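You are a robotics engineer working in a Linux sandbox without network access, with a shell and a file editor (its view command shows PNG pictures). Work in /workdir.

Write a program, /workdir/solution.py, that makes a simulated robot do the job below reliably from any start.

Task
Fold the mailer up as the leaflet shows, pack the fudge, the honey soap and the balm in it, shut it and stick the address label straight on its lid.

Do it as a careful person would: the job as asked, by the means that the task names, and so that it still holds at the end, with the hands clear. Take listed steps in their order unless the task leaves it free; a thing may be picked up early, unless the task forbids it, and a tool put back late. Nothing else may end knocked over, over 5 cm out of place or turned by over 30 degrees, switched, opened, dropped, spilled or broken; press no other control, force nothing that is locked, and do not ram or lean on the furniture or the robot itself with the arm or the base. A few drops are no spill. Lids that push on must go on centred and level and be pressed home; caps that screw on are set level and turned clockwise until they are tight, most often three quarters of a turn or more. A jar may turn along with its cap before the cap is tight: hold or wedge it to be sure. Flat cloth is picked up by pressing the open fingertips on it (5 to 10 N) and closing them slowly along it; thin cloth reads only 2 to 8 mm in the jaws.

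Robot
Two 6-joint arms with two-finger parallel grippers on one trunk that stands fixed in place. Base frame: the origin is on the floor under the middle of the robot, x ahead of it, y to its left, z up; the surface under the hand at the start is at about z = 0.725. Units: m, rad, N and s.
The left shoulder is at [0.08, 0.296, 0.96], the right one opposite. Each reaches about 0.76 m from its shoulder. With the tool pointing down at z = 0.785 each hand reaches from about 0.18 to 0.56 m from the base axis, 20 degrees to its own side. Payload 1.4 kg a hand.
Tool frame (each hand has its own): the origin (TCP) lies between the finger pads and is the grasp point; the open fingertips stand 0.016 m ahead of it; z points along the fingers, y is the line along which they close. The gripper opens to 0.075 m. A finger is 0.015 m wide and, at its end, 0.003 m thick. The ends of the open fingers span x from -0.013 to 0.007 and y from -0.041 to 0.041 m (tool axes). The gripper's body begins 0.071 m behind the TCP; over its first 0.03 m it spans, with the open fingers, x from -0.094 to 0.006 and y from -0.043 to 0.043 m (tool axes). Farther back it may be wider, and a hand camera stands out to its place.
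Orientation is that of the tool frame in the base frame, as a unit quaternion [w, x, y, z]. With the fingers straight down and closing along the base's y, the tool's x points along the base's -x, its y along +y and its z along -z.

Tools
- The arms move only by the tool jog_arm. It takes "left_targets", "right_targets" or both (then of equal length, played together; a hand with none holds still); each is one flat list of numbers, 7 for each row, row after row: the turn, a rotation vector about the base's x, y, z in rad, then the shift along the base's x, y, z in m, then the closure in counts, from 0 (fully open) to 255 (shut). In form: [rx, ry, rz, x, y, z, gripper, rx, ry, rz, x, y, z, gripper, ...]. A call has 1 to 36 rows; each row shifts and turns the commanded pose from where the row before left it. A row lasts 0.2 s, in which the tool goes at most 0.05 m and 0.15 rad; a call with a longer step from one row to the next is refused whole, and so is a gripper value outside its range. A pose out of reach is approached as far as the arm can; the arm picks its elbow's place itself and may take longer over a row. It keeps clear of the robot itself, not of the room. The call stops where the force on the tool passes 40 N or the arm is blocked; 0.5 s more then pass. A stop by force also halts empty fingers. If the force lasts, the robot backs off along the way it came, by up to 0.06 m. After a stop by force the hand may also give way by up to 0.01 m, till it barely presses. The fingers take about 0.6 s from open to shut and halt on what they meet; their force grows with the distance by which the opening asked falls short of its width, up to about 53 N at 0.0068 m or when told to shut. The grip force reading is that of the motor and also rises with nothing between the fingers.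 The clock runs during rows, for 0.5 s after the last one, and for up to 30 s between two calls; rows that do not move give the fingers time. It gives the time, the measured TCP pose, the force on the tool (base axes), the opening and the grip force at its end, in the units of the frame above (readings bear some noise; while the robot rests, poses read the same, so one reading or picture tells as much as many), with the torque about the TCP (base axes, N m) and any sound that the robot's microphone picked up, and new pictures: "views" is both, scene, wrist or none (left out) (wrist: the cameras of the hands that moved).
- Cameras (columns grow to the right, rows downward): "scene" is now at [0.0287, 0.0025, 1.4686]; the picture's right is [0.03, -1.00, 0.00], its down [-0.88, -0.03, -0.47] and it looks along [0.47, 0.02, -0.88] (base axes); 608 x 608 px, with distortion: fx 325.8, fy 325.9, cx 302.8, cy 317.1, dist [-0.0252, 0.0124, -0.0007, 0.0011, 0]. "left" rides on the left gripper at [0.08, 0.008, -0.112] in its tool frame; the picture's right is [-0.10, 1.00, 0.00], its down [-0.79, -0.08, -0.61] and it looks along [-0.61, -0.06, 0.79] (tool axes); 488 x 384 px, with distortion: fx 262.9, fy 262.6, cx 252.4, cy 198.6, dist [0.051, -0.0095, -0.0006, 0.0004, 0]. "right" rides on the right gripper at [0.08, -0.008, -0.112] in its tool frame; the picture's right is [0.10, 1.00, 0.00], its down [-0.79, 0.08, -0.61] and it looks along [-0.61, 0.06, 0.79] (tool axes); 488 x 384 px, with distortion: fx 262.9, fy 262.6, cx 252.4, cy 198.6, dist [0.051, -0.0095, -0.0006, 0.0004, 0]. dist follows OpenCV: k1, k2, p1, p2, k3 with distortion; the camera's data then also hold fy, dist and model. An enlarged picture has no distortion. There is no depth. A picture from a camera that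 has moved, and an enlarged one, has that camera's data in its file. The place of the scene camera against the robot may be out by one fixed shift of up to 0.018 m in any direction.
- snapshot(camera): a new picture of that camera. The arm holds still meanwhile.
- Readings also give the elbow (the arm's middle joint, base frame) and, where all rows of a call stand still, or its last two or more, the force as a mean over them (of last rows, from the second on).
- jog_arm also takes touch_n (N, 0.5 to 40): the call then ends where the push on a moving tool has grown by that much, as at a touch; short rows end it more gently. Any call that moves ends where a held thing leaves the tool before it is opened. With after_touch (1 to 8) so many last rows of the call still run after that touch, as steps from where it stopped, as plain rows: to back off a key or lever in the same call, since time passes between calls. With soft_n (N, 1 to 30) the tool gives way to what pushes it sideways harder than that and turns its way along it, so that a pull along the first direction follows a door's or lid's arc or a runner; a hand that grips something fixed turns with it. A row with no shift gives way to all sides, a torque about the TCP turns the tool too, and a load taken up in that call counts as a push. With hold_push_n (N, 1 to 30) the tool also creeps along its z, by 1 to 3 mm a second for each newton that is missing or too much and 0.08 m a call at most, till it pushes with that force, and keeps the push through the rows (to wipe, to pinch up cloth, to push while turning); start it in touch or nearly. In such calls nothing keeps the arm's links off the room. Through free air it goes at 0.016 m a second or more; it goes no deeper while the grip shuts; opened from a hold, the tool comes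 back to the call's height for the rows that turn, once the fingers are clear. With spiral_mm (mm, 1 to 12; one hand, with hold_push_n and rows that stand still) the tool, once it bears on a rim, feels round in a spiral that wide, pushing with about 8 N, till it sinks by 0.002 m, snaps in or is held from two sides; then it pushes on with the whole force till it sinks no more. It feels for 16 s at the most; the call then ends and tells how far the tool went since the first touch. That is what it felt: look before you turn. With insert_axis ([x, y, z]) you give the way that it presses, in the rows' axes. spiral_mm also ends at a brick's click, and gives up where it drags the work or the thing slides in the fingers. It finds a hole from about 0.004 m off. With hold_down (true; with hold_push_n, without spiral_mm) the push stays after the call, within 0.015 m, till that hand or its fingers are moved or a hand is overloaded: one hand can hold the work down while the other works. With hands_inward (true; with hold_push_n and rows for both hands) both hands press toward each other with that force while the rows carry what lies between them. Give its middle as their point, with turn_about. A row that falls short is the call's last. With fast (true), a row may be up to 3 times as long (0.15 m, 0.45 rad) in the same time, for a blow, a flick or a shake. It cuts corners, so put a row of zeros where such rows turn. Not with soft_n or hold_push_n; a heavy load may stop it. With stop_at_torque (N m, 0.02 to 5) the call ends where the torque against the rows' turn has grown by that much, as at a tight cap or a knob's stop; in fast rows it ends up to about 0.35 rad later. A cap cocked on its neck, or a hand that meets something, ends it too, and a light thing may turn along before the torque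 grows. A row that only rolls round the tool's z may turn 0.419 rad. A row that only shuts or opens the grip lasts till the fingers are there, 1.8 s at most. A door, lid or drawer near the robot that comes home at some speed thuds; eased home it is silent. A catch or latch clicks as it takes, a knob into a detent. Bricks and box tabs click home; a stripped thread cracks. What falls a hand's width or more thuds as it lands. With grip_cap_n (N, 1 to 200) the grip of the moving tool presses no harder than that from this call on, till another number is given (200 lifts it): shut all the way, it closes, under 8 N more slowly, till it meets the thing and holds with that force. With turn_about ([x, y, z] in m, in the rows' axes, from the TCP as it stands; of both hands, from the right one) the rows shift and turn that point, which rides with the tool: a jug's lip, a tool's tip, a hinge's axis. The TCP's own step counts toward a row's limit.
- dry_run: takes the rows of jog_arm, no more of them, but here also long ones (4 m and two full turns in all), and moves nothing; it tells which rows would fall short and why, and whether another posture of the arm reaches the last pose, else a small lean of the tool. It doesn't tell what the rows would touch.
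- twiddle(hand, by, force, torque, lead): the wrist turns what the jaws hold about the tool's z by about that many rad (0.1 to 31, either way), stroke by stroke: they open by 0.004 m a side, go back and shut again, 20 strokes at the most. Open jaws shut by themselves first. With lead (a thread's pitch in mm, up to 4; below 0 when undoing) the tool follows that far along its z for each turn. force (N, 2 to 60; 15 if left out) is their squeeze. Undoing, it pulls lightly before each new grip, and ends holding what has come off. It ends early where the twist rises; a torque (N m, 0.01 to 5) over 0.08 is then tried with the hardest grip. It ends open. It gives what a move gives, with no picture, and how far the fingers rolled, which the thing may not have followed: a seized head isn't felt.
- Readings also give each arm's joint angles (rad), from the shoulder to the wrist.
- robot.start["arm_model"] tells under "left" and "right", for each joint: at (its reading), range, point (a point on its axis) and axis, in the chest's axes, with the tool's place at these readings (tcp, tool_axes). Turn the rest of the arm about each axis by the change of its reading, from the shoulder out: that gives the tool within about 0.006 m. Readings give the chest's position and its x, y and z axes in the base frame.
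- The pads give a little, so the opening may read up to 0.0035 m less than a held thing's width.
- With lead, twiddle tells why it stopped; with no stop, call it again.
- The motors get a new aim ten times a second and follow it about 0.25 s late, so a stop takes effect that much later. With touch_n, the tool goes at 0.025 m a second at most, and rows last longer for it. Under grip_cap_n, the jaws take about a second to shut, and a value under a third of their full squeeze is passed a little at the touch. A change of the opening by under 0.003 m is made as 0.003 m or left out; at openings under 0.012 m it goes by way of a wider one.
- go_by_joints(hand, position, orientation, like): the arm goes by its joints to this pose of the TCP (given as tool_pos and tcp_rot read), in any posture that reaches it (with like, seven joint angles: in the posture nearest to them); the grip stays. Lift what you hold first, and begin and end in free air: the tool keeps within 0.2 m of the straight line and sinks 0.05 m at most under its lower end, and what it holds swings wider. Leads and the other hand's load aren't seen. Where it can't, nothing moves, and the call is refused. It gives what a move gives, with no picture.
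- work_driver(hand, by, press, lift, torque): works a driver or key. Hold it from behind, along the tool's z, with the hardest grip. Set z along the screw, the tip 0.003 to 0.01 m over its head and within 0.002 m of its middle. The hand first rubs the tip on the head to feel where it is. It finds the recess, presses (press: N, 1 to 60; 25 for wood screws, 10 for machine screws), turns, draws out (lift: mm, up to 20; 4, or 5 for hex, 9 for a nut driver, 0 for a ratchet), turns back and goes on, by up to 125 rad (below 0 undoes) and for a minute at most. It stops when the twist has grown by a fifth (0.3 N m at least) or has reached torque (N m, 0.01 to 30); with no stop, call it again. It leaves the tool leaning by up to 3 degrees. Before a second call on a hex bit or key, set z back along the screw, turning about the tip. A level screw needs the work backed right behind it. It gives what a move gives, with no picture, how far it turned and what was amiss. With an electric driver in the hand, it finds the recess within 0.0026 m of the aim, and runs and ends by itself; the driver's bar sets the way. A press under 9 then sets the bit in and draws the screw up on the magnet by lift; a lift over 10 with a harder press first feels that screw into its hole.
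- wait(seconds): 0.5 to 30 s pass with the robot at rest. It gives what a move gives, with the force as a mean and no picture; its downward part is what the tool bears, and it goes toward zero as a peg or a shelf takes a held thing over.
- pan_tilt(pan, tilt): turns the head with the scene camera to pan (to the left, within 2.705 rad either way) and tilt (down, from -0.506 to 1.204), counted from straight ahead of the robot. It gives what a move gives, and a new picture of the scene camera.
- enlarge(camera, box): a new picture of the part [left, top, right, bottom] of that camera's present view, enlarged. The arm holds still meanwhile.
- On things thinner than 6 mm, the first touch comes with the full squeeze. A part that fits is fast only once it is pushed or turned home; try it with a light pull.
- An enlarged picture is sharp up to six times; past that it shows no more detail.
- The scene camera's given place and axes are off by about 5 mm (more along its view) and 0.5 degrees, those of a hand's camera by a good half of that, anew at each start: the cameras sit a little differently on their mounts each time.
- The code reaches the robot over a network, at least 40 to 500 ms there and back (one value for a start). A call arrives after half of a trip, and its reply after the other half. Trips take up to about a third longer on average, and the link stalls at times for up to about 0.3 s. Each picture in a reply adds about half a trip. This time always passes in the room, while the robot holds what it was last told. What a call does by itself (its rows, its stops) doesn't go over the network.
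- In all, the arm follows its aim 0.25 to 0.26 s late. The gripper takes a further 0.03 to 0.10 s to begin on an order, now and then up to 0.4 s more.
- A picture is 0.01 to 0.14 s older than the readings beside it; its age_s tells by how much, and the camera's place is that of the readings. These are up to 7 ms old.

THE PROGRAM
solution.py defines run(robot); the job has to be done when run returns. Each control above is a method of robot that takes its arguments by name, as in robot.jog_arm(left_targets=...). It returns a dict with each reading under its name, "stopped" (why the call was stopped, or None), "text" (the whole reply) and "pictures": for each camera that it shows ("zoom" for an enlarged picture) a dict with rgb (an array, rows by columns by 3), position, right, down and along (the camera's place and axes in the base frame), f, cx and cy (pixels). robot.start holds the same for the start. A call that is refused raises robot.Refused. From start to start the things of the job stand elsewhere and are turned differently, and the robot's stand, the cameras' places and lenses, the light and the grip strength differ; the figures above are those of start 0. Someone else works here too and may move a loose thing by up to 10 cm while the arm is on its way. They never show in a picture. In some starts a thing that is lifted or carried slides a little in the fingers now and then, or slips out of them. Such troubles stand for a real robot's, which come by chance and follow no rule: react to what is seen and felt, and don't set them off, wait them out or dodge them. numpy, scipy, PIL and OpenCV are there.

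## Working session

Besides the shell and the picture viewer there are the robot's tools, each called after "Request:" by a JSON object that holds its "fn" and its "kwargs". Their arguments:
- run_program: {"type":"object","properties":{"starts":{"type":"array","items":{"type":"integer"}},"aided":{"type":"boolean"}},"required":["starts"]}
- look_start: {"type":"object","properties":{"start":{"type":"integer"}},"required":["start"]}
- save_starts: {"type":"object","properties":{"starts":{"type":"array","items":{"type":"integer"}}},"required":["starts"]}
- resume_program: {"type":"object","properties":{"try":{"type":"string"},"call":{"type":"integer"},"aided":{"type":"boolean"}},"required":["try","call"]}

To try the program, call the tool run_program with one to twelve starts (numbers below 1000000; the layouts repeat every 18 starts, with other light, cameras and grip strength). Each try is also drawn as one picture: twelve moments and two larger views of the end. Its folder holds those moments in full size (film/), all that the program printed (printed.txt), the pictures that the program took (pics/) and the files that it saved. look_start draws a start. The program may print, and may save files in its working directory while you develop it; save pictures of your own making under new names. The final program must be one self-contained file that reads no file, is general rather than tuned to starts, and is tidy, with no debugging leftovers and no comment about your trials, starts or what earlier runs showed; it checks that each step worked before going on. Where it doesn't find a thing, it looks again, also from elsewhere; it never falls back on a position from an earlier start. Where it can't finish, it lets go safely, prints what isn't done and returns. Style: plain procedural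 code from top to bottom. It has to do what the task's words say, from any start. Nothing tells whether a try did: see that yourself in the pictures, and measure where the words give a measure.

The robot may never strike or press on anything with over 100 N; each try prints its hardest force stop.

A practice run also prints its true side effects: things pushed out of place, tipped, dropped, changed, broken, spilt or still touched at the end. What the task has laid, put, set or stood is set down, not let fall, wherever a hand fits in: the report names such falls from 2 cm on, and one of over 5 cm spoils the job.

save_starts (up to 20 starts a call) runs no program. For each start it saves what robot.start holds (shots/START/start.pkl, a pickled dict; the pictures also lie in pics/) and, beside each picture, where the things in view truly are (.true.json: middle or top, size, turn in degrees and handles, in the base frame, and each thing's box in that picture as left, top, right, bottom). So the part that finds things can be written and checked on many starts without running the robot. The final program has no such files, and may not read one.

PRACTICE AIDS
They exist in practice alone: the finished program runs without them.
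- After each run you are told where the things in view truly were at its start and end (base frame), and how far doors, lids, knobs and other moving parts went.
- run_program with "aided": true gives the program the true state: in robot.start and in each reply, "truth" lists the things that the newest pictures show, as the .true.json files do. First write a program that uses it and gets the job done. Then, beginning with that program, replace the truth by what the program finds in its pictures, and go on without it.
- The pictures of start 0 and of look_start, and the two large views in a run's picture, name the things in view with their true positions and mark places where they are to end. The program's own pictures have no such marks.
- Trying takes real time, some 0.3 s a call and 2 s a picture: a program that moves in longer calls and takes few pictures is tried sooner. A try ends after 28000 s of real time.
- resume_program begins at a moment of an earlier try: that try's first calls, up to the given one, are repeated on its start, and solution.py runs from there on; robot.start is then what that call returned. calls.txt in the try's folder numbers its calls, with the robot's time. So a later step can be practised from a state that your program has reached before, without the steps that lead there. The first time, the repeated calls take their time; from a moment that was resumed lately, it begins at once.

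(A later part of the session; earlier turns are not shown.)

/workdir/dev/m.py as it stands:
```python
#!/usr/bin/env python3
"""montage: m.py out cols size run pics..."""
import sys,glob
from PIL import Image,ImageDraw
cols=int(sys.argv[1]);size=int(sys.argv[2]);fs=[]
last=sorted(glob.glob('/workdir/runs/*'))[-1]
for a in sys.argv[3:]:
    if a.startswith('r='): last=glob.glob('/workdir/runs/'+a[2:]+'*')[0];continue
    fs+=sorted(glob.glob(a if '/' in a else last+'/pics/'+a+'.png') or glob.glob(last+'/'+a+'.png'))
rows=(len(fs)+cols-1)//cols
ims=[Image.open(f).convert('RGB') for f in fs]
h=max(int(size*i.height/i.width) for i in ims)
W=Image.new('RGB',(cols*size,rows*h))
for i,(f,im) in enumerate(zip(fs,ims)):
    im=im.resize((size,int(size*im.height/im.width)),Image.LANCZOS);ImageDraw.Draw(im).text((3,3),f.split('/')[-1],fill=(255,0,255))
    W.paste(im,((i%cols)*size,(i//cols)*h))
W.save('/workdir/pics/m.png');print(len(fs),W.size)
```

Request:
{"fn": "run_program", "kwargs": {"starts": [36,37,38,39,40,41,42,43,44,46,47,52], "aided": true}}

```text
start 36: the program ran to its end; ended at 1222 s after 694 calls; force stops 0; side effects: none; picture: runs/130_start36/film.png
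truly, at the start (base frame, m): mailer middle [0.406, -0.031, 0.726], turned -90.0 degrees; fudge middle [0.55, 0.192, 0.734], turned 158.0 degrees; mailer inside top [0.41, -0.031, 0.728], turned -90.0 degrees; honey soap middle [0.38, 0.367, 0.734], turned -55.0 degrees; balm middle [0.502, 0.295, 0.734], turned 175.0 degrees; address label middle [0.464, -0.336, 0.8], turned -123.0 degrees; mailer front wall middle [0.318, -0.031, 0.726], turned to 0.0 degrees (shut 90.0, open 0.0); mailer right front ear middle [0.319, -0.146, 0.726], turned to -0.0 degrees (shut 90.0, open 0.0); mailer left inner wall middle [0.405, 0.164, 0.726], turned to 0.0 degrees (shut 90.0, open 0.0); mailer left wall top middle [0.405, 0.129, 0.726], turned to 0.0 degrees (shut 90.0, open 0.0); mailer left front ear middle [0.319, 0.084, 0.726], turned to -0.0 degrees (shut 90.0, open 0.0); mailer left outer wall middle [0.406, 0.094, 0.726], turned to -0.0 degrees (shut 90.0, open 0.0); mailer right outer wall middle [0.406, -0.156, 0.726], turned to -0.0 degrees (shut 90.0, open 0.0); mailer right wall top middle [0.406, -0.19, 0.726], turned to 0.0 degrees (shut 90.0, open 0.0); mailer right inner wall middle [0.406, -0.225, 0.726], turned to 0.0 degrees (shut 90.0, open 0.0); mailer back wall middle [0.494, -0.03, 0.726], turned to -0.0 degrees (shut 90.0, open 0.0)
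truly, at the end (base frame, m): mailer middle [0.394, 0.045, 0.726], turned -89.0 degrees; balm middle [0.4, 0.094, 0.737], turned 85.0 degrees; address label middle [0.396, 0.025, 0.79], turned -89.0 degrees; label feeder middle [0.498, -0.358, 0.762], turned -123.0 degrees; mailer left wall top middle [0.393, 0.135, 0.79], turned to 86.2 degrees (shut 90.0, open 0.0); mailer left front ear middle [0.361, 0.135, 0.757], turned to 89.5 degrees (shut 90.0, open 0.0); mailer left outer wall middle [0.393, 0.139, 0.758], turned to 89.6 degrees (shut 90.0, open 0.0); mailer left inner wall middle [0.393, 0.132, 0.759], turned to 93.2 degrees (shut 90.0, open 0.0); mailer left lid wing middle [0.394, 0.126, 0.764], turned to 91.7 degrees (shut 90.0, open 0.0)
truly, parts that move: mailer front wall turns from 90 (shut) to 0 (open) degrees: 0 at the start, 0 to 137.8 on the way, 89.3 at the end; mailer right front ear turns from 90 (shut) to 0 (open) degrees: -0 at the start, -6 to 149.2 on the way, 89.5 at the end; mailer left inner wall turns from 90 (shut) to 0 (open) degrees: 0 at the start, 0 to 116.2 on the way, 93.2 at the end; mailer left wall top turns from 90 (shut) to 0 (open) degrees: 0 at the start, 0 to 98.5 on the way, 86.2 at the end; mailer left front ear turns from 90 (shut) to 0 (open) degrees: -0 at the start, -6 to 148.9 on the way, 89.5 at the end; mailer left outer wall turns from 90 (shut) to 0 (open) degrees: -0 at the start, -0 to 90.5 on the way, 89.6 at the end; mailer right outer wall turns from 90 (shut) to 0 (open) degrees: -0 at the start, -0 to 90.4 on the way, 89.6 at the end; mailer right wall top turns from 90 (shut) to 0 (open) degrees: 0 at the start, 0 to 99.4 on the way, 92 at the end
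ALL DONE

start 37: the program ran to its end; ended at 1206 s after 676 calls; force stops 0; side effects: none; picture: runs/130_start37/film.png
truly, at the start (base frame, m): mailer middle [0.337, -0.008, 0.726], turned -115.0 degrees; fudge middle [0.491, 0.414, 0.734], turned 173.0 degrees; mailer inside top [0.341, -0.009, 0.728], turned -115.0 degrees; honey soap middle [0.326, 0.395, 0.734], turned 41.0 degrees; balm middle [0.422, 0.311, 0.734], turned -79.0 degrees; address label middle [0.413, -0.265, 0.8], turned -107.0 degrees; mailer front wall middle [0.258, 0.03, 0.726], turned to 0.0 degrees (shut 90.0, open 0.0); mailer right front ear middle [0.21, -0.075, 0.727], turned to -0.0 degrees (shut 90.0, open 0.0); mailer right outer wall middle [0.284, -0.121, 0.727], turned to 0.0 degrees (shut 90.0, open 0.0); mailer left front ear middle [0.308, 0.133, 0.727], turned to 0.0 degrees (shut 90.0, open 0.0); mailer right wall top middle [0.269, -0.152, 0.727], turned to 0.0 degrees (shut 90.0, open 0.0); mailer back wall middle [0.417, -0.045, 0.726], turned to 0.0 degrees (shut 90.0, open 0.0); mailer left outer wall middle [0.391, 0.105, 0.727], turned to 0.0 degrees (shut 90.0, open 0.0); mailer right back ear middle [0.367, -0.149, 0.727], turned to 0.0 degrees (shut 90.0, open 0.0); mailer right inner wall middle [0.255, -0.183, 0.727], turned to 0.0 degrees (shut 90.0, open 0.0); mailer left wall top middle [0.405, 0.137, 0.727], turned to 0.0 degrees (shut 90.0, open 0.0)
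truly, at the end (base frame, m): mailer middle [0.383, 0.059, 0.726], turned -93.0 degrees; balm middle [0.393, 0.107, 0.737], turned -126.0 degrees; address label middle [0.383, 0.039, 0.789], turned -93.0 degrees; label feeder middle [0.451, -0.277, 0.762], turned -107.0 degrees; mailer left wall top middle [0.388, 0.149, 0.79], turned to 87.5 degrees (shut 90.0, open 0.0); mailer left front ear middle [0.356, 0.151, 0.757], turned to 89.5 degrees (shut 90.0, open 0.0); mailer left outer wall middle [0.388, 0.152, 0.758], turned to 89.6 degrees (shut 90.0, open 0.0); mailer left inner wall middle [0.388, 0.145, 0.759], turned to 91.8 degrees (shut 90.0, open 0.0); mailer left lid wing middle [0.389, 0.141, 0.764], turned to 90.0 degrees (shut 90.0, open 0.0)
truly, parts that move: mailer front wall turns from 90 (shut) to 0 (open) degrees: 0 at the start, 0 to 142.6 on the way, 89.4 at the end; mailer right front ear turns from 90 (shut) to 0 (open) degrees: -0 at the start, -16.9 to 148.9 on the way, 89.5 at the end; mailer right outer wall turns from 90 (shut) to 0 (open) degrees: 0 at the start, -0.1 to 90.4 on the way, 89.6 at the end; mailer left front ear turns from 90 (shut) to 0 (open) degrees: 0 at the start, -16.9 to 152.1 on the way, 89.5 at the end; mailer right wall top turns from 90 (shut) to 0 (open) degrees: 0 at the start, 0 to 99.4 on the way, 92.1 at the end; mailer back wall turns from 90 (shut) to 0 (open) degrees: 0 at the start, -0.1 to 152.7 on the way, 91.1 at the end; mailer left outer wall turns from 90 (shut) to 0 (open) degrees: 0 at the start, 0 to 90.4 on the way, 89.6 at the end; mailer right back ear turns from 90 (shut) to 0 (open) degrees: 0 at the start, -27.6 to 150.1 on the way, 89.5 at the end
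ALL DONE

start 38: the program ran to its end; ended at 1192 s after 704 calls; force stops 0; side effects: none; picture: runs/130_start38/film.png
truly, at the start (base frame, m): mailer middle [0.371, -0.03, 0.726], turned -70.0 degrees; fudge middle [0.318, 0.319, 0.734], turned 156.0 degrees; mailer inside top [0.375, -0.029, 0.728], turned -70.0 degrees; honey soap middle [0.419, 0.416, 0.734], turned 41.0 degrees; balm middle [0.516, 0.304, 0.734], turned -77.0 degrees; address label middle [0.325, -0.293, 0.8], turned -122.0 degrees; mailer front wall middle [0.289, -0.06, 0.726], turned to 0.0 degrees (shut 90.0, open 0.0); mailer left front ear middle [0.251, 0.048, 0.726], turned to -0.0 degrees (shut 90.0, open 0.0); mailer left outer wall middle [0.329, 0.087, 0.726], turned to -0.0 degrees (shut 90.0, open 0.0); mailer left inner wall middle [0.305, 0.152, 0.726], turned to 0.0 degrees (shut 90.0, open 0.0); mailer right front ear middle [0.329, -0.168, 0.726], turned to -0.0 degrees (shut 90.0, open 0.0); mailer left wall top middle [0.317, 0.12, 0.726], turned to 0.0 degrees (shut 90.0, open 0.0); mailer back wall middle [0.454, 0.0, 0.726], turned to -0.0 degrees (shut 90.0, open 0.0); mailer right outer wall middle [0.414, -0.148, 0.726], turned to -0.0 degrees (shut 90.0, open 0.0); mailer left back ear middle [0.414, 0.107, 0.726], turned to 0.0 degrees (shut 90.0, open 0.0); mailer right wall top middle [0.426, -0.181, 0.726], turned to 0.0 degrees (shut 90.0, open 0.0)
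truly, at the end (base frame, m): mailer middle [0.373, -0.025, 0.726], turned -92.0 degrees; balm middle [0.381, 0.024, 0.737], turned -122.0 degrees; address label middle [0.377, -0.049, 0.789], turned -92.0 degrees; label feeder middle [0.359, -0.315, 0.762], turned -122.0 degrees; mailer right wall top middle [0.369, -0.115, 0.789], turned to 92.1 degrees (shut 90.0, open 0.0); mailer right front ear middle [0.337, -0.114, 0.757], turned to 89.5 degrees (shut 90.0, open 0.0); mailer right outer wall middle [0.369, -0.118, 0.758], turned to 89.6 degrees (shut 90.0, open 0.0); mailer right inner wall middle [0.369, -0.111, 0.758], turned to 87.2 degrees (shut 90.0, open 0.0)
truly, parts that move: mailer front wall turns from 90 (shut) to 0 (open) degrees: 0 at the start, 0 to 142.8 on the way, 89.4 at the end; mailer left front ear turns from 90 (shut) to 0 (open) degrees: -0 at the start, -17.7 to 149 on the way, 89.5 at the end; mailer left outer wall turns from 90 (shut) to 0 (open) degrees: -0 at the start, -0.1 to 90.5 on the way, 89.6 at the end; mailer left inner wall turns from 90 (shut) to 0 (open) degrees: 0 at the start, 0 to 115.8 on the way, 91.7 at the end; mailer right front ear turns from 90 (shut) to 0 (open) degrees: -0 at the start, -17.7 to 149.3 on the way, 89.5 at the end; mailer left wall top turns from 90 (shut) to 0 (open) degrees: 0 at the start, 0 to 98.4 on the way, 87.7 at the end; mailer back wall turns from 90 (shut) to 0 (open) degrees: -0 at the start, -0.1 to 152.2 on the way, 91 at the end; mailer right outer wall turns from 90 (shut) to 0 (open) degrees: -0 at the start, -0 to 90.4 on the way, 89.6 at the end
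ALL DONE

start 39: the program ran to its end; ended at 1354 s after 722 calls; force stops 0; side effects: none; picture: runs/130_start39/film.png
truly, at the start (base frame, m): mailer middle [0.273, -0.121, 0.726], turned -97.0 degrees; fudge middle [0.429, 0.136, 0.734], turned -81.0 degrees; mailer inside top [0.277, -0.121, 0.728], turned -97.0 degrees; honey soap middle [0.207, 0.241, 0.734], turned 128.0 degrees; balm middle [0.36, 0.41, 0.734], turned 176.0 degrees; address label middle [0.34, -0.417, 0.8], turned -118.0 degrees; mailer left inner wall middle [0.296, 0.072, 0.726], turned to 0.0 degrees (shut 90.0, open 0.0); mailer left wall top middle [0.292, 0.038, 0.726], turned to 0.0 degrees (shut 90.0, open 0.0); mailer left outer wall middle [0.287, 0.003, 0.726], turned to -0.0 degrees (shut 90.0, open 0.0); mailer left back ear middle [0.372, -0.017, 0.726], turned to 0.0 degrees (shut 90.0, open 0.0); mailer left front ear middle [0.2, 0.004, 0.726], turned to -0.0 degrees (shut 90.0, open 0.0); mailer back wall middle [0.36, -0.131, 0.726], turned to -0.0 degrees (shut 90.0, open 0.0); mailer left lid wing middle [0.459, -0.037, 0.726], turned to 0.0 degrees (shut 90.0, open 0.0); mailer front wall middle [0.186, -0.11, 0.726], turned to 0.0 degrees (shut 90.0, open 0.0); mailer right back ear middle [0.345, -0.245, 0.726], turned to 0.0 degrees (shut 90.0, open 0.0); mailer right outer wall middle [0.258, -0.245, 0.726], turned to -0.0 degrees (shut 90.0, open 0.0)
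truly, at the end (base frame, m): mailer middle [0.387, 0.032, 0.726], turned -93.0 degrees; balm middle [0.396, 0.08, 0.737], turned 84.0 degrees; address label middle [0.388, 0.01, 0.789], turned -94.0 degrees; label feeder middle [0.376, -0.436, 0.762], turned -118.0 degrees; mailer left wall top middle [0.392, 0.122, 0.79], turned to 88.8 degrees (shut 90.0, open 0.0); mailer left front ear middle [0.36, 0.124, 0.757], turned to 89.5 degrees (shut 90.0, open 0.0); mailer left outer wall middle [0.392, 0.125, 0.758], turned to 89.6 degrees (shut 90.0, open 0.0)
truly, parts that move: mailer left inner wall turns from 90 (shut) to 0 (open) degrees: 0 at the start, 0 to 114.3 on the way, 90.5 at the end; mailer left wall top turns from 90 (shut) to 0 (open) degrees: 0 at the start, 0 to 98.1 on the way, 88.8 at the end; mailer left outer wall turns from 90 (shut) to 0 (open) degrees: -0 at the start, -0 to 90.5 on the way, 89.6 at the end; mailer left back ear turns from 90 (shut) to 0 (open) degrees: 0 at the start, -43.1 to 148.2 on the way, 89.5 at the end; mailer left front ear turns from 90 (shut) to 0 (open) degrees: -0 at the start, -6.7 to 149.5 on the way, 89.5 at the end; mailer back wall turns from 90 (shut) to 0 (open) degrees: -0 at the start, -0.1 to 152.6 on the way, 91 at the end; mailer left lid wing turns from 90 (shut) to 0 (open) degrees: 0 at the start, 0 to 163.6 on the way, 92.2 at the end; mailer front wall turns from 90 (shut) to 0 (open) degrees: 0 at the start, 0 to 138.2 on the way, 89.3 at the end
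ALL DONE

start 40: the program ran to its end; ended at 1300 s after 670 calls; force stops 0; side effects: none; picture: runs/130_start40/film.png
truly, at the start (base frame, m): mailer middle [0.419, 0.044, 0.726], turned -95.0 degrees; fudge middle [0.51, 0.509, 0.734], turned 154.0 degrees; mailer inside top [0.423, 0.043, 0.728], turned -95.0 degrees; honey soap middle [0.605, 0.284, 0.734], turned 11.0 degrees; balm middle [0.405, 0.397, 0.734], turned 101.0 degrees; address label middle [0.572, -0.241, 0.8], turned -61.0 degrees; mailer right front ear middle [0.323, -0.063, 0.726], turned to -0.0 degrees (shut 90.0, open 0.0); mailer front wall middle [0.332, 0.051, 0.726], turned to 0.0 degrees (shut 90.0, open 0.0); mailer right outer wall middle [0.408, -0.081, 0.726], turned to -0.0 degrees (shut 90.0, open 0.0); mailer right wall top middle [0.405, -0.116, 0.726], turned to 0.0 degrees (shut 90.0, open 0.0); mailer right inner wall middle [0.403, -0.15, 0.726], turned to 0.0 degrees (shut 90.0, open 0.0); mailer left front ear middle [0.342, 0.166, 0.726], turned to -0.0 degrees (shut 90.0, open 0.0); mailer left inner wall middle [0.435, 0.237, 0.726], turned to 0.0 degrees (shut 90.0, open 0.0); mailer left wall top middle [0.433, 0.203, 0.726], turned to 0.0 degrees (shut 90.0, open 0.0); mailer left outer wall middle [0.43, 0.168, 0.726], turned to -0.0 degrees (shut 90.0, open 0.0); mailer right back ear middle [0.496, -0.078, 0.726], turned to 0.0 degrees (shut 90.0, open 0.0)
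truly, at the end (base frame, m): mailer middle [0.38, 0.047, 0.726], turned -92.0 degrees; balm middle [0.387, 0.095, 0.737], turned 9.0 degrees; address label middle [0.381, 0.026, 0.789], turned -92.0 degrees; mailer left wall top middle [0.383, 0.137, 0.79], turned to 88.7 degrees (shut 90.0, open 0.0); mailer left front ear middle [0.351, 0.138, 0.757], turned to 89.5 degrees (shut 90.0, open 0.0); mailer left outer wall middle [0.383, 0.14, 0.758], turned to 89.6 degrees (shut 90.0, open 0.0); mailer left inner wall middle [0.383, 0.133, 0.759], turned to 90.6 degrees (shut 90.0, open 0.0); mailer left lid wing middle [0.383, 0.127, 0.764], turned to 94.4 degrees (shut 90.0, open 0.0)
truly, parts that move: mailer right front ear turns from 90 (shut) to 0 (open) degrees: -0 at the start, -10.8 to 149.5 on the way, 89.5 at the end; mailer front wall turns from 90 (shut) to 0 (open) degrees: 0 at the start, 0 to 140.1 on the way, 89.4 at the end; mailer right outer wall turns from 90 (shut) to 0 (open) degrees: -0 at the start, -0 to 90.4 on the way, 89.6 at the end; mailer right wall top turns from 90 (shut) to 0 (open) degrees: 0 at the start, 0 to 99.4 on the way, 92.1 at the end; mailer right inner wall turns from 90 (shut) to 0 (open) degrees: 0 at the start, -0.1 to 108.1 on the way, 87.2 at the end; mailer left front ear turns from 90 (shut) to 0 (open) degrees: -0 at the start, -10.8 to 148.6 on the way, 89.5 at the end; mailer left inner wall turns from 90 (shut) to 0 (open) degrees: 0 at the start, 0 to 112.8 on the way, 90.6 at the end; mailer left wall top turns from 90 (shut) to 0 (open) degrees: 0 at the start, 0 to 98.8 on the way, 88.7 at the end
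ALL DONE

start 41: the program ran to its end; ended at 1310 s after 751 calls; force stops 2, the hardest at 48 N; side effects: hp label is still touched; picture: runs/130_start41/film.png
truly, at the start (base frame, m): mailer middle [0.306, -0.028, 0.726], turned -120.0 degrees; fudge middle [0.445, 0.267, 0.734], turned 16.0 degrees; mailer inside top [0.309, -0.03, 0.728], turned -120.0 degrees; honey soap middle [0.288, 0.272, 0.734], turned 141.0 degrees; balm middle [0.5, 0.152, 0.734], turned 79.0 degrees; address label middle [0.359, -0.339, 0.8], turned -110.0 degrees; mailer back wall middle [0.382, -0.072, 0.726], turned to -0.0 degrees (shut 90.0, open 0.0); mailer right back ear middle [0.323, -0.171, 0.726], turned to 0.0 degrees (shut 90.0, open 0.0); mailer right outer wall middle [0.243, -0.137, 0.726], turned to -0.0 degrees (shut 90.0, open 0.0); mailer front wall middle [0.23, 0.016, 0.726], turned to 0.0 degrees (shut 90.0, open 0.0); mailer lid middle [0.457, -0.116, 0.726], turned to -0.0 degrees (shut 90.0, open 0.0); mailer right wall top middle [0.226, -0.167, 0.726], turned to 0.0 degrees (shut 90.0, open 0.0); mailer left back ear middle [0.438, 0.028, 0.726], turned to 0.0 degrees (shut 90.0, open 0.0); mailer left outer wall middle [0.368, 0.08, 0.726], turned to -0.0 degrees (shut 90.0, open 0.0); mailer right front ear middle [0.173, -0.084, 0.726], turned to -0.0 degrees (shut 90.0, open 0.0); mailer right lid wing middle [0.404, -0.207, 0.726], turned to 0.0 degrees (shut 90.0, open 0.0)
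truly, at the end (base frame, m): mailer middle [0.385, 0.041, 0.726], turned -90.0 degrees; balm middle [0.391, 0.088, 0.737], turned -9.0 degrees; address label middle [0.305, -0.441, 0.951], turned 155.0 degrees; label feeder middle [0.397, -0.353, 0.762], turned -110.0 degrees; mailer left wall top middle [0.384, 0.131, 0.79], turned to 88.7 degrees (shut 90.0, open 0.0); mailer left outer wall middle [0.384, 0.135, 0.758], turned to 89.6 degrees (shut 90.0, open 0.0); mailer left inner wall middle [0.384, 0.128, 0.759], turned to 90.7 degrees (shut 90.0, open 0.0); mailer left lid wing middle [0.385, 0.121, 0.764], turned to 94.2 degrees (shut 90.0, open 0.0)
truly, parts that move: mailer back wall turns from 90 (shut) to 0 (open) degrees: -0 at the start, -0.1 to 152.5 on the way, 91.2 at the end; mailer right back ear turns from 90 (shut) to 0 (open) degrees: 0 at the start, -27.1 to 149.7 on the way, 89.5 at the end; mailer right outer wall turns from 90 (shut) to 0 (open) degrees: -0 at the start, -0.1 to 90.4 on the way, 89.6 at the end; mailer front wall turns from 90 (shut) to 0 (open) degrees: 0 at the start, 0 to 138.6 on the way, 89.2 at the end; mailer lid turns from 90 (shut) to 0 (open) degrees: -0 at the start, -50.7 to 91.2 on the way, 91.2 at the end; mailer right wall top turns from 90 (shut) to 0 (open) degrees: 0 at the start, 0 to 99.5 on the way, 91.8 at the end; mailer left back ear turns from 90 (shut) to 0 (open) degrees: 0 at the start, -43.1 to 150.3 on the way, 89.5 at the end; mailer left outer wall turns from 90 (shut) to 0 (open) degrees: -0 at the start, -0 to 90.5 on the way, 89.6 at the end
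FAILED stick the label on stopped in row 5 (right hand): the force on the tool passed its limit at 40 N (the readings are from
FAILED stick the label on stopped in row 12 (right hand): the force on the tool passed its limit at 48 N (the readings are fro
FAILED stick the label on the label was not found
FAILED stick the label on the label is out of reach
GAVE UP label stick the label on

start 42: the program ran to its end; ended at 1706 s after 822 calls; force stops 0; side effects: none; picture: runs/130_start42/film.png
truly, at the start (base frame, m): mailer middle [0.248, 0.053, 0.726], turned -102.0 degrees; fudge middle [0.497, 0.289, 0.734], turned -84.0 degrees; mailer inside top [0.252, 0.052, 0.728], turned -102.0 degrees; honey soap middle [0.257, 0.349, 0.734], turned 101.0 degrees; balm middle [0.32, 0.455, 0.734], turned 98.0 degrees; address label middle [0.489, -0.233, 0.8], turned -116.0 degrees; mailer back wall middle [0.334, 0.034, 0.726], turned to -0.0 degrees (shut 90.0, open 0.0); mailer right outer wall middle [0.221, -0.069, 0.726], turned to -0.0 degrees (shut 90.0, open 0.0); mailer right back ear middle [0.307, -0.078, 0.726], turned to 0.0 degrees (shut 90.0, open 0.0); mailer front wall middle [0.162, 0.072, 0.726], turned to 0.0 degrees (shut 90.0, open 0.0); mailer right wall top middle [0.213, -0.103, 0.726], turned to 0.0 degrees (shut 90.0, open 0.0); mailer lid middle [0.418, 0.015, 0.726], turned to -0.0 degrees (shut 90.0, open 0.0); mailer right inner wall middle [0.206, -0.136, 0.726], turned to 0.0 degrees (shut 90.0, open 0.0); mailer right lid wing middle [0.396, -0.087, 0.726], turned to 0.0 degrees (shut 90.0, open 0.0); mailer left back ear middle [0.357, 0.147, 0.726], turned to 0.0 degrees (shut 90.0, open 0.0); mailer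 left outer wall middle [0.275, 0.175, 0.726], turned to -0.0 degrees (shut 90.0, open 0.0)
truly, at the end (base frame, m): mailer middle [0.4, 0.006, 0.726], turned -96.0 degrees; balm middle [0.413, 0.054, 0.737], turned -32.0 degrees; address label middle [0.403, -0.011, 0.789], turned -95.0 degrees; label feeder middle [0.526, -0.251, 0.762], turned -116.0 degrees; mailer right wall top middle [0.391, -0.084, 0.789], turned to 92.5 degrees (shut 90.0, open 0.0)
truly, parts that move: mailer back wall turns from 90 (shut) to 0 (open) degrees: -0 at the start, -0.1 to 152.4 on the way, 91.1 at the end; mailer right outer wall turns from 90 (shut) to 0 (open) degrees: -0 at the start, -0.1 to 90.4 on the way, 89.6 at the end; mailer right back ear turns from 90 (shut) to 0 (open) degrees: 0 at the start, -27 to 148 on the way, 89.5 at the end; mailer front wall turns from 90 (shut) to 0 (open) degrees: 0 at the start, 0 to 140.2 on the way, 89.3 at the end; mailer right wall top turns from 90 (shut) to 0 (open) degrees: 0 at the start, -0.3 to 99.6 on the way, 92.5 at the end; mailer lid turns from 90 (shut) to 0 (open) degrees: -0 at the start, -49.4 to 91.3 on the way, 91.3 at the end; mailer right inner wall turns from 90 (shut) to 0 (open) degrees: 0 at the start, -0.1 to 98.6 on the way, 86.9 at the end; mailer right lid wing turns from 90 (shut) to 0 (open) degrees: 0 at the start, -1.1 to 158.8 on the way, 94.5 at the end
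FAILED pack the honey soap the left hand does not hold the soap (it is 0.0 mm open)
FAILED pack the balm stopped in row 4 (left hand): the held thing left the tool; the commanded pose is now the measured o
ALL DONE

start 43: the program ran to its end; ended at 1342 s after 652 calls; force stops 0; side effects: none; picture: runs/130_start43/film.png
truly, at the start (base frame, m): mailer middle [0.317, -0.015, 0.726], turned -88.0 degrees; fudge middle [0.572, 0.225, 0.734], turned -130.0 degrees; mailer inside top [0.321, -0.015, 0.728], turned -88.0 degrees; honey soap middle [0.409, 0.222, 0.734], turned 0.0 degrees; balm middle [0.288, 0.313, 0.734], turned -154.0 degrees; address label middle [0.557, -0.433, 0.8], turned -54.0 degrees; mailer left wall top middle [0.312, 0.145, 0.726], turned to 0.0 degrees (shut 90.0, open 0.0); mailer left inner wall middle [0.311, 0.179, 0.726], turned to 0.0 degrees (shut 90.0, open 0.0); mailer left outer wall middle [0.313, 0.11, 0.726], turned to -0.0 degrees (shut 90.0, open 0.0); mailer right front ear middle [0.234, -0.132, 0.726], turned to -0.0 degrees (shut 90.0, open 0.0); mailer front wall middle [0.23, -0.017, 0.726], turned to 0.0 degrees (shut 90.0, open 0.0); mailer right outer wall middle [0.321, -0.14, 0.726], turned to -0.0 degrees (shut 90.0, open 0.0); mailer left front ear middle [0.227, 0.098, 0.726], turned to -0.0 degrees (shut 90.0, open 0.0); mailer left back ear middle [0.4, 0.103, 0.726], turned to 0.0 degrees (shut 90.0, open 0.0); mailer right wall top middle [0.322, -0.174, 0.726], turned to 0.0 degrees (shut 90.0, open 0.0); mailer right inner wall middle [0.323, -0.209, 0.726], turned to 0.0 degrees (shut 90.0, open 0.0)
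truly, at the end (base frame, m): mailer middle [0.415, -0.008, 0.726], turned -87.0 degrees; balm middle [0.418, 0.04, 0.737], turned 61.0 degrees; address label middle [0.416, -0.026, 0.79], turned -86.0 degrees; label feeder middle [0.59, -0.409, 0.762], turned -54.0 degrees; mailer right wall top middle [0.419, -0.098, 0.79], turned to 90.4 degrees (shut 90.0, open 0.0)
truly, parts that move: mailer left wall top turns from 90 (shut) to 0 (open) degrees: 0 at the start, 0 to 98 on the way, 88.7 at the end; mailer left inner wall turns from 90 (shut) to 0 (open) degrees: 0 at the start, 0 to 104.5 on the way, 90.6 at the end; mailer left outer wall turns from 90 (shut) to 0 (open) degrees: -0 at the start, -0 to 90.5 on the way, 89.6 at the end; mailer right front ear turns from 90 (shut) to 0 (open) degrees: -0 at the start, -10.6 to 149.4 on the way, 89.5 at the end; mailer front wall turns from 90 (shut) to 0 (open) degrees: 0 at the start, 0 to 140 on the way, 89.3 at the end; mailer right outer wall turns from 90 (shut) to 0 (open) degrees: -0 at the start, -0.1 to 90.4 on the way, 89.6 at the end; mailer left front ear turns from 90 (shut) to 0 (open) degrees: -0 at the start, -10.6 to 148.7 on the way, 89.5 at the end; mailer left back ear turns from 90 (shut) to 0 (open) degrees: 0 at the start, -44.1 to 151.3 on the way, 89.5 at the end
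ALL DONE

start 44: the program ran to its end; ended at 1356 s after 782 calls; force stops 0; side effects: none; picture: runs/130_start44/film.png
truly, at the start (base frame, m): mailer middle [0.393, 0.075, 0.726], turned -116.0 degrees; fudge middle [0.512, 0.471, 0.734], turned -160.0 degrees; mailer inside top [0.396, 0.074, 0.728], turned -116.0 degrees; honey soap middle [0.35, 0.381, 0.734], turned -101.0 degrees; balm middle [0.55, 0.348, 0.734], turned 62.0 degrees; address label middle [0.494, -0.265, 0.8], turned -121.0 degrees; mailer right front ear middle [0.265, 0.009, 0.726], turned to -0.0 degrees (shut 90.0, open 0.0); mailer right wall top middle [0.323, -0.069, 0.726], turned to 0.0 degrees (shut 90.0, open 0.0); mailer right outer wall middle [0.338, -0.037, 0.726], turned to -0.0 degrees (shut 90.0, open 0.0); mailer right inner wall middle [0.308, -0.1, 0.726], turned to 0.0 degrees (shut 90.0, open 0.0); mailer right back ear middle [0.421, -0.066, 0.726], turned to 0.0 degrees (shut 90.0, open 0.0); mailer front wall middle [0.314, 0.113, 0.726], turned to 0.0 degrees (shut 90.0, open 0.0); mailer left front ear middle [0.365, 0.216, 0.726], turned to -0.0 degrees (shut 90.0, open 0.0); mailer back wall middle [0.472, 0.037, 0.726], turned to -0.0 degrees (shut 90.0, open 0.0); mailer left wall top middle [0.462, 0.219, 0.726], turned to 0.0 degrees (shut 90.0, open 0.0); mailer left inner wall middle [0.477, 0.25, 0.726], turned to 0.0 degrees (shut 90.0, open 0.0)
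truly, at the end (base frame, m): mailer middle [0.39, 0.047, 0.726], turned -91.0 degrees; balm middle [0.397, 0.098, 0.737], turned -29.0 degrees; address label middle [0.392, 0.025, 0.789], turned -91.0 degrees; label feeder middle [0.529, -0.286, 0.762], turned -121.0 degrees; mailer left wall top middle [0.393, 0.138, 0.79], turned to 84.9 degrees (shut 90.0, open 0.0); mailer left front ear middle [0.361, 0.138, 0.757], turned to 89.5 degrees (shut 90.0, open 0.0); mailer left outer wall middle [0.393, 0.141, 0.758], turned to 89.6 degrees (shut 90.0, open 0.0); mailer left inner wall middle [0.393, 0.134, 0.759], turned to 94.5 degrees (shut 90.0, open 0.0); mailer left lid wing middle [0.393, 0.127, 0.764], turned to 95.7 degrees (shut 90.0, open 0.0)
truly, parts that move: mailer right front ear turns from 90 (shut) to 0 (open) degrees: -0 at the start, -18.4 to 147.4 on the way, 89.5 at the end; mailer right wall top turns from 90 (shut) to 0 (open) degrees: 0 at the start, 0 to 99.4 on the way, 91.9 at the end; mailer right outer wall turns from 90 (shut) to 0 (open) degrees: -0 at the start, -0.1 to 90.4 on the way, 89.6 at the end; mailer right inner wall turns from 90 (shut) to 0 (open) degrees: 0 at the start, 0 to 110.2 on the way, 87.5 at the end; mailer right back ear turns from 90 (shut) to 0 (open) degrees: 0 at the start, -26.4 to 149.1 on the way, 89.5 at the end; mailer front wall turns from 90 (shut) to 0 (open) degrees: 0 at the start, 0 to 143.1 on the way, 89.3 at the end; mailer left front ear turns from 90 (shut) to 0 (open) degrees: -0 at the start, -18.4 to 153.8 on the way, 89.5 at the end; mailer back wall turns from 90 (shut) to 0 (open) degrees: -0 at the start, -0.1 to 152.1 on the way, 91.1 at the end
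FAILED fold the right side wall the mailer is not where it was
ALL DONE

start 46: the program ran to its end; ended at 1386 s after 752 calls; force stops 0; side effects: none; picture: runs/130_start46/film.png
truly, at the start (base frame, m): mailer middle [0.356, 0.037, 0.726], turned -87.0 degrees; fudge middle [0.516, 0.345, 0.734], turned 92.0 degrees; mailer inside top [0.36, 0.037, 0.728], turned -87.0 degrees; honey soap middle [0.426, 0.271, 0.734], turned 115.0 degrees; balm middle [0.246, 0.252, 0.734], turned 143.0 degrees; address label middle [0.521, -0.294, 0.8], turned -111.0 degrees; mailer front wall middle [0.269, 0.033, 0.726], turned to 0.0 degrees (shut 90.0, open 0.0); mailer right front ear middle [0.276, -0.082, 0.726], turned to -0.0 degrees (shut 90.0, open 0.0); mailer right outer wall middle [0.363, -0.088, 0.726], turned to -0.0 degrees (shut 90.0, open 0.0); mailer right wall top middle [0.365, -0.122, 0.726], turned to 0.0 degrees (shut 90.0, open 0.0); mailer left front ear middle [0.264, 0.148, 0.726], turned to -0.0 degrees (shut 90.0, open 0.0); mailer left wall top middle [0.348, 0.197, 0.726], turned to 0.0 degrees (shut 90.0, open 0.0); mailer left outer wall middle [0.35, 0.162, 0.726], turned to -0.0 degrees (shut 90.0, open 0.0); mailer right inner wall middle [0.366, -0.157, 0.726], turned to 0.0 degrees (shut 90.0, open 0.0); mailer left inner wall middle [0.346, 0.231, 0.726], turned to 0.0 degrees (shut 90.0, open 0.0); mailer back wall middle [0.444, 0.042, 0.726], turned to -0.0 degrees (shut 90.0, open 0.0)
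truly, at the end (base frame, m): mailer middle [0.391, 0.034, 0.726], turned -89.0 degrees; balm middle [0.396, 0.08, 0.737], turned 142.0 degrees; address label middle [0.395, 0.011, 0.789], turned -89.0 degrees; label feeder middle [0.559, -0.309, 0.762], turned -111.0 degrees; mailer left wall top middle [0.39, 0.125, 0.79], turned to 86.0 degrees (shut 90.0, open 0.0); mailer left front ear middle [0.358, 0.124, 0.757], turned to 89.5 degrees (shut 90.0, open 0.0); mailer left outer wall middle [0.39, 0.128, 0.758], turned to 89.6 degrees (shut 90.0, open 0.0); mailer left inner wall middle [0.39, 0.121, 0.759], turned to 93.3 degrees (shut 90.0, open 0.0); mailer left lid wing middle [0.391, 0.113, 0.764], turned to 97.7 degrees (shut 90.0, open 0.0)
truly, parts that move: mailer front wall turns from 90 (shut) to 0 (open) degrees: 0 at the start, 0 to 141.6 on the way, 89.3 at the end; mailer right front ear turns from 90 (shut) to 0 (open) degrees: -0 at the start, -13.8 to 151 on the way, 89.5 at the end; mailer right outer wall turns from 90 (shut) to 0 (open) degrees: -0 at the start, -0 to 90.4 on the way, 89.6 at the end; mailer right wall top turns from 90 (shut) to 0 (open) degrees: 0 at the start, 0 to 99.4 on the way, 91.7 at the end; mailer left front ear turns from 90 (shut) to 0 (open) degrees: -0 at the start, -13.8 to 150.2 on the way, 89.5 at the end; mailer left wall top turns from 90 (shut) to 0 (open) degrees: 0 at the start, -0.1 to 97.4 on the way, 86 at the end; mailer left outer wall turns from 90 (shut) to 0 (open) degrees: -0 at the start, -0 to 90.5 on the way, 89.6 at the end; mailer right inner wall turns from 90 (shut) to 0 (open) degrees: 0 at the start, 0 to 112.6 on the way, 87.6 at the end
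ALL DONE

start 47: the program ran to its end; ended at 1262 s after 654 calls; force stops 0; side effects: none; picture: runs/130_start47/film.png
truly, at the start (base frame, m): mailer middle [0.336, -0.063, 0.726], turned -81.0 degrees; fudge middle [0.367, 0.269, 0.734], turned 179.0 degrees; mailer inside top [0.34, -0.063, 0.728], turned -81.0 degrees; honey soap middle [0.537, 0.207, 0.734], turned -98.0 degrees; balm middle [0.405, 0.376, 0.734], turned -27.0 degrees; address label middle [0.537, -0.329, 0.8], turned -75.0 degrees; mailer front wall middle [0.25, -0.077, 0.726], turned to 0.0 degrees (shut 90.0, open 0.0); mailer right outer wall middle [0.356, -0.187, 0.726], turned to -0.0 degrees (shut 90.0, open 0.0); mailer right front ear middle [0.269, -0.19, 0.726], turned to -0.0 degrees (shut 90.0, open 0.0); mailer right wall top middle [0.361, -0.221, 0.726], turned to 0.0 degrees (shut 90.0, open 0.0); mailer back wall middle [0.423, -0.05, 0.726], turned to -0.0 degrees (shut 90.0, open 0.0); mailer right back ear middle [0.44, -0.163, 0.726], turned to 0.0 degrees (shut 90.0, open 0.0); mailer right inner wall middle [0.366, -0.255, 0.726], turned to 0.0 degrees (shut 90.0, open 0.0); mailer left front ear middle [0.233, 0.037, 0.726], turned to -0.0 degrees (shut 90.0, open 0.0); mailer left outer wall middle [0.317, 0.06, 0.726], turned to -0.0 degrees (shut 90.0, open 0.0); mailer left inner wall middle [0.306, 0.128, 0.726], turned to 0.0 degrees (shut 90.0, open 0.0)
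truly, at the end (base frame, m): mailer middle [0.389, 0.031, 0.726], turned -93.0 degrees; balm middle [0.397, 0.08, 0.737], turned -120.0 degrees; address label middle [0.389, 0.012, 0.79], turned -93.0 degrees; label feeder middle [0.576, -0.319, 0.762], turned -75.0 degrees; mailer left wall top middle [0.394, 0.121, 0.79], turned to 88.9 degrees (shut 90.0, open 0.0); mailer left front ear middle [0.362, 0.123, 0.757], turned to 89.5 degrees (shut 90.0, open 0.0); mailer left outer wall middle [0.394, 0.125, 0.758], turned to 89.6 degrees (shut 90.0, open 0.0); mailer left inner wall middle [0.394, 0.117, 0.759], turned to 90.5 degrees (shut 90.0, open 0.0); mailer left lid wing middle [0.395, 0.111, 0.764], turned to 95.7 degrees (shut 90.0, open 0.0)
truly, parts that move: mailer front wall turns from 90 (shut) to 0 (open) degrees: 0 at the start, 0 to 141.3 on the way, 89.3 at the end; mailer right outer wall turns from 90 (shut) to 0 (open) degrees: -0 at the start, -0.1 to 90.5 on the way, 89.6 at the end; mailer right front ear turns from 90 (shut) to 0 (open) degrees: -0 at the start, -13.2 to 149.5 on the way, 89.5 at the end; mailer right wall top turns from 90 (shut) to 0 (open) degrees: 0 at the start, 0 to 99.4 on the way, 92.1 at the end; mailer back wall turns from 90 (shut) to 0 (open) degrees: -0 at the start, -0.1 to 152.5 on the way, 91 at the end; mailer right back ear turns from 90 (shut) to 0 (open) degrees: 0 at the start, -27 to 152.2 on the way, 89.5 at the end; mailer right inner wall turns from 90 (shut) to 0 (open) degrees: 0 at the start, 0 to 113.3 on the way, 87.2 at the end; mailer left front ear turns from 90 (shut) to 0 (open) degrees: -0 at the start, -13.2 to 150.3 on the way, 89.5 at the end
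ALL DONE

start 52: the program ran to its end; ended at 1118 s after 661 calls; force stops 0; side effects: none; picture: runs/130_start52/film.png
truly, at the start (base frame, m): mailer middle [0.351, -0.007, 0.726], turned -115.0 degrees; fudge middle [0.506, 0.279, 0.734], turned 34.0 degrees; mailer inside top [0.355, -0.008, 0.728], turned -115.0 degrees; honey soap middle [0.253, 0.307, 0.734], turned 83.0 degrees; balm middle [0.331, 0.482, 0.734], turned 98.0 degrees; address label middle [0.372, -0.367, 0.8], turned -74.0 degrees; label feeder middle [0.41, -0.356, 0.762], turned -74.0 degrees; mailer left inner wall middle [0.434, 0.169, 0.726], turned to 0.0 degrees (shut 90.0, open 0.0); mailer left wall top middle [0.419, 0.138, 0.726], turned to 0.0 degrees (shut 90.0, open 0.0); mailer left front ear middle [0.322, 0.134, 0.726], turned to -0.0 degrees (shut 90.0, open 0.0); mailer left outer wall middle [0.404, 0.106, 0.726], turned to -0.0 degrees (shut 90.0, open 0.0); mailer left back ear middle [0.478, 0.06, 0.726], turned to 0.0 degrees (shut 90.0, open 0.0); mailer right lid wing middle [0.464, -0.176, 0.726], turned to 0.0 degrees (shut 90.0, open 0.0); mailer right inner wall middle [0.268, -0.182, 0.726], turned to 0.0 degrees (shut 90.0, open 0.0); mailer right back ear middle [0.381, -0.148, 0.726], turned to 0.0 degrees (shut 90.0, open 0.0); mailer right wall top middle [0.283, -0.151, 0.726], turned to 0.0 degrees (shut 90.0, open 0.0)
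truly, at the end (base frame, m): mailer middle [0.372, -0.037, 0.726], turned -77.0 degrees; balm middle [0.368, 0.012, 0.737], turned -9.0 degrees; address label middle [0.386, -0.08, 0.789], turned -68.0 degrees; label feeder middle [0.41, -0.356, 0.762], turned -74.0 degrees; mailer right wall top middle [0.393, -0.124, 0.79], turned to 90.4 degrees (shut 90.0, open 0.0); mailer right front ear middle [0.362, -0.132, 0.757], turned to 89.5 degrees (shut 90.0, open 0.0); mailer right outer wall middle [0.393, -0.128, 0.758], turned to 89.6 degrees (shut 90.0, open 0.0); mailer right inner wall middle [0.392, -0.121, 0.758], turned to 89.0 degrees (shut 90.0, open 0.0); mailer right lid wing middle [0.391, -0.114, 0.764], turned to 94.9 degrees (shut 90.0, open 0.0)
truly, parts that move: mailer left inner wall turns from 90 (shut) to 0 (open) degrees: 0 at the start, 0 to 115.8 on the way, 92.7 at the end; mailer left wall top turns from 90 (shut) to 0 (open) degrees: 0 at the start, 0 to 96.7 on the way, 86.6 at the end; mailer left front ear turns from 90 (shut) to 0 (open) degrees: -0 at the start, -4.4 to 150.3 on the way, 89.5 at the end; mailer left outer wall turns from 90 (shut) to 0 (open) degrees: -0 at the start, -0 to 90.5 on the way, 89.6 at the end; mailer left back ear turns from 90 (shut) to 0 (open) degrees: 0 at the start, -42.5 to 149.5 on the way, 89.5 at the end; mailer right lid wing turns from 90 (shut) to 0 (open) degrees: 0 at the start, -2.8 to 160 on the way, 94.9 at the end; mailer right inner wall turns from 90 (shut) to 0 (open) degrees: 0 at the start, -0.1 to 109.5 on the way, 89 at the end; mailer right back ear turns from 90 (shut) to 0 (open) degrees: 0 at the start, -26.5 to 149.1 on the way, 89.5 at the end
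ALL DONE
```

```bash
cd /workdir; for s in 41 52; do sed -n '/MARK shut/,$p' runs/130_start$s/log.txt | sed 's/array//' | cut -c1-190 | head -24; done; python dev/m.py 4 400 r=130_start41 lab_around lab_lifted lab_above failed_label0 r=130_start52 lab_lifted lab_above lab_pinned lab_pressed
```

```text
cpu 2.9 MARK shut call 669 t 1206.0
   found label [ 361.6 -345.9] -20 0.9
   hover label 0.75 [-5.2 -2.5  6.1] 0.6 (-15, -1) 45 35
   LAB 676 around [-0.8  0.6  2.7] 55.5 (([ -26. , -380. ,   75.5]), -20, 0, [0.799, 0.801])
   [stop] 677 stopped in row 5 (right hand): the force on the tool passed its limit at 40 N (the readings are from after the stop); the commanded pose is now the me
Could not stick the label on: stopped in row 5 (right hand): the force on the tool passed its limit at 40 N (the readings are from after the stop); the commanded pose is now the measured one
T 678  box[385, 41, 726],-90,0 B=91 F=89 Li=91 Lo=90 Lt=89 L=91 Ri=88 Rw=94 Ro=90 Rt=92 T=88
   look 0.0 False
  SEEN stock [386.6  32.9] 0.3 lw=99 l=99 rw=93
T 687  box[385, 41, 726],-90,0 Lfe=90 Li=91 Lw=94 Lo=90 Lt=89
   on lid 0.0 [0. 0.] 0.0
   found label [ 510.8 -379.9] 6 0.12
   detour right (-70, 0, 0) (0, 1) 22 22
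   [stop] 698 stopped in row 12 (right hand): the force on the tool passed its limit at 48 N (the readings are from after the stop); the commanded pose is now the m
Could not stick the label on: stopped in row 12 (right hand): the force on the tool passed its limit at 48 N (the readings are from after the stop); the commanded pose is now the measured on
T 699  box[385, 41, 726],-90,0 B=91 F=89 Li=91 Lo=90 Lt=89 L=91 Ri=88 Rw=94 Ro=90 Rt=92 T=88
   look 0.0 False
  SEEN stock [386.7  33. ] 0.3 lw=99 l=101 rw=93
T 708  box[385, 41, 726],-90,0 Lfe=90 Li=91 Lw=94 Lo=90 Lt=89
   on lid 0.0 [0. 0.] 0.0
Could not stick the label on: the label was not found.
T 723  box[385, 41, 726],-90,0 F=89 Li=91 Lw=94 Lo=90 Lt=89 L=91 Ri=88 Rw=94 Ro=90 Rt=92 T=88
   look 0.0 False
  SEEN stock [386.7  33. ] 0.3 lw=99 l=102 rw=93
cpu 41.6 MARK shut call 598 t 1031.5
   found label [ 373.3 -370.4] 16 0.82
   hover label 0.78 [-6.9 -1.9  7.2] 0.6 (30, 1) 40 45
   found label [ 373.3 -370.4] 16 0.83
   hover label 0.78 [-6.7 -1.6  7.1] 0.9 (30, 1) 40 45
   LAB 610 around [-0.2  0.6  1.5] 48.6 (([ -51.6, -302.8,   75.5]), 8, 0, [0.799, 0.801])
   LAB 613 lifted [ 0.  -0.7 -1.8] 0.4 (([ -56.9, -304. ,  117.5]), 7, 45, [0.813, 0.872])
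   look 0.0002 False
   slide 0.61 [27.7 -9.6] -3.0 through 0.2
   LAB 618 above [ 1.2 -0.5  2.7] 0.4 (([ 17.9, -51.3, 110.5]), -6, 50, [0.802, 0.867])
   slide 0.4 [13.2  4.3] -11.1 through 0.0
   LAB 621 above [-0.3 -0.7  2.1] 0.4 (([ 17.8, -43.1, 108.5]), -4, 51, [0.8, 0.867])
   LAB 627 pinned [-0.4 -0.9  3.2] 0.4 (([  7.9, -45.9,  78.5]), 5, 11, [0.788, 0.818])
   LAB 635 left [ 2.8 -2.3  1.4] 8.6 (([  4. , -45. ,  64.5]), 9, 2, [0.787, 0.792])
   LAB 657 pressed [ 0.7 -0.7 -0.2] 8.6 (([  4. , -45. ,  64.5]), 9, 2, [0.787, 0.791])
   look 0.1063 False
   look 0.0001 True
   on lid 0.86 [  2.9 -26.6] 9.0
The label sits 27 mm and 9 degrees off its place.
cpu 6.5 MARK label call 661 t 1116.2
6 (1600, 800)
```

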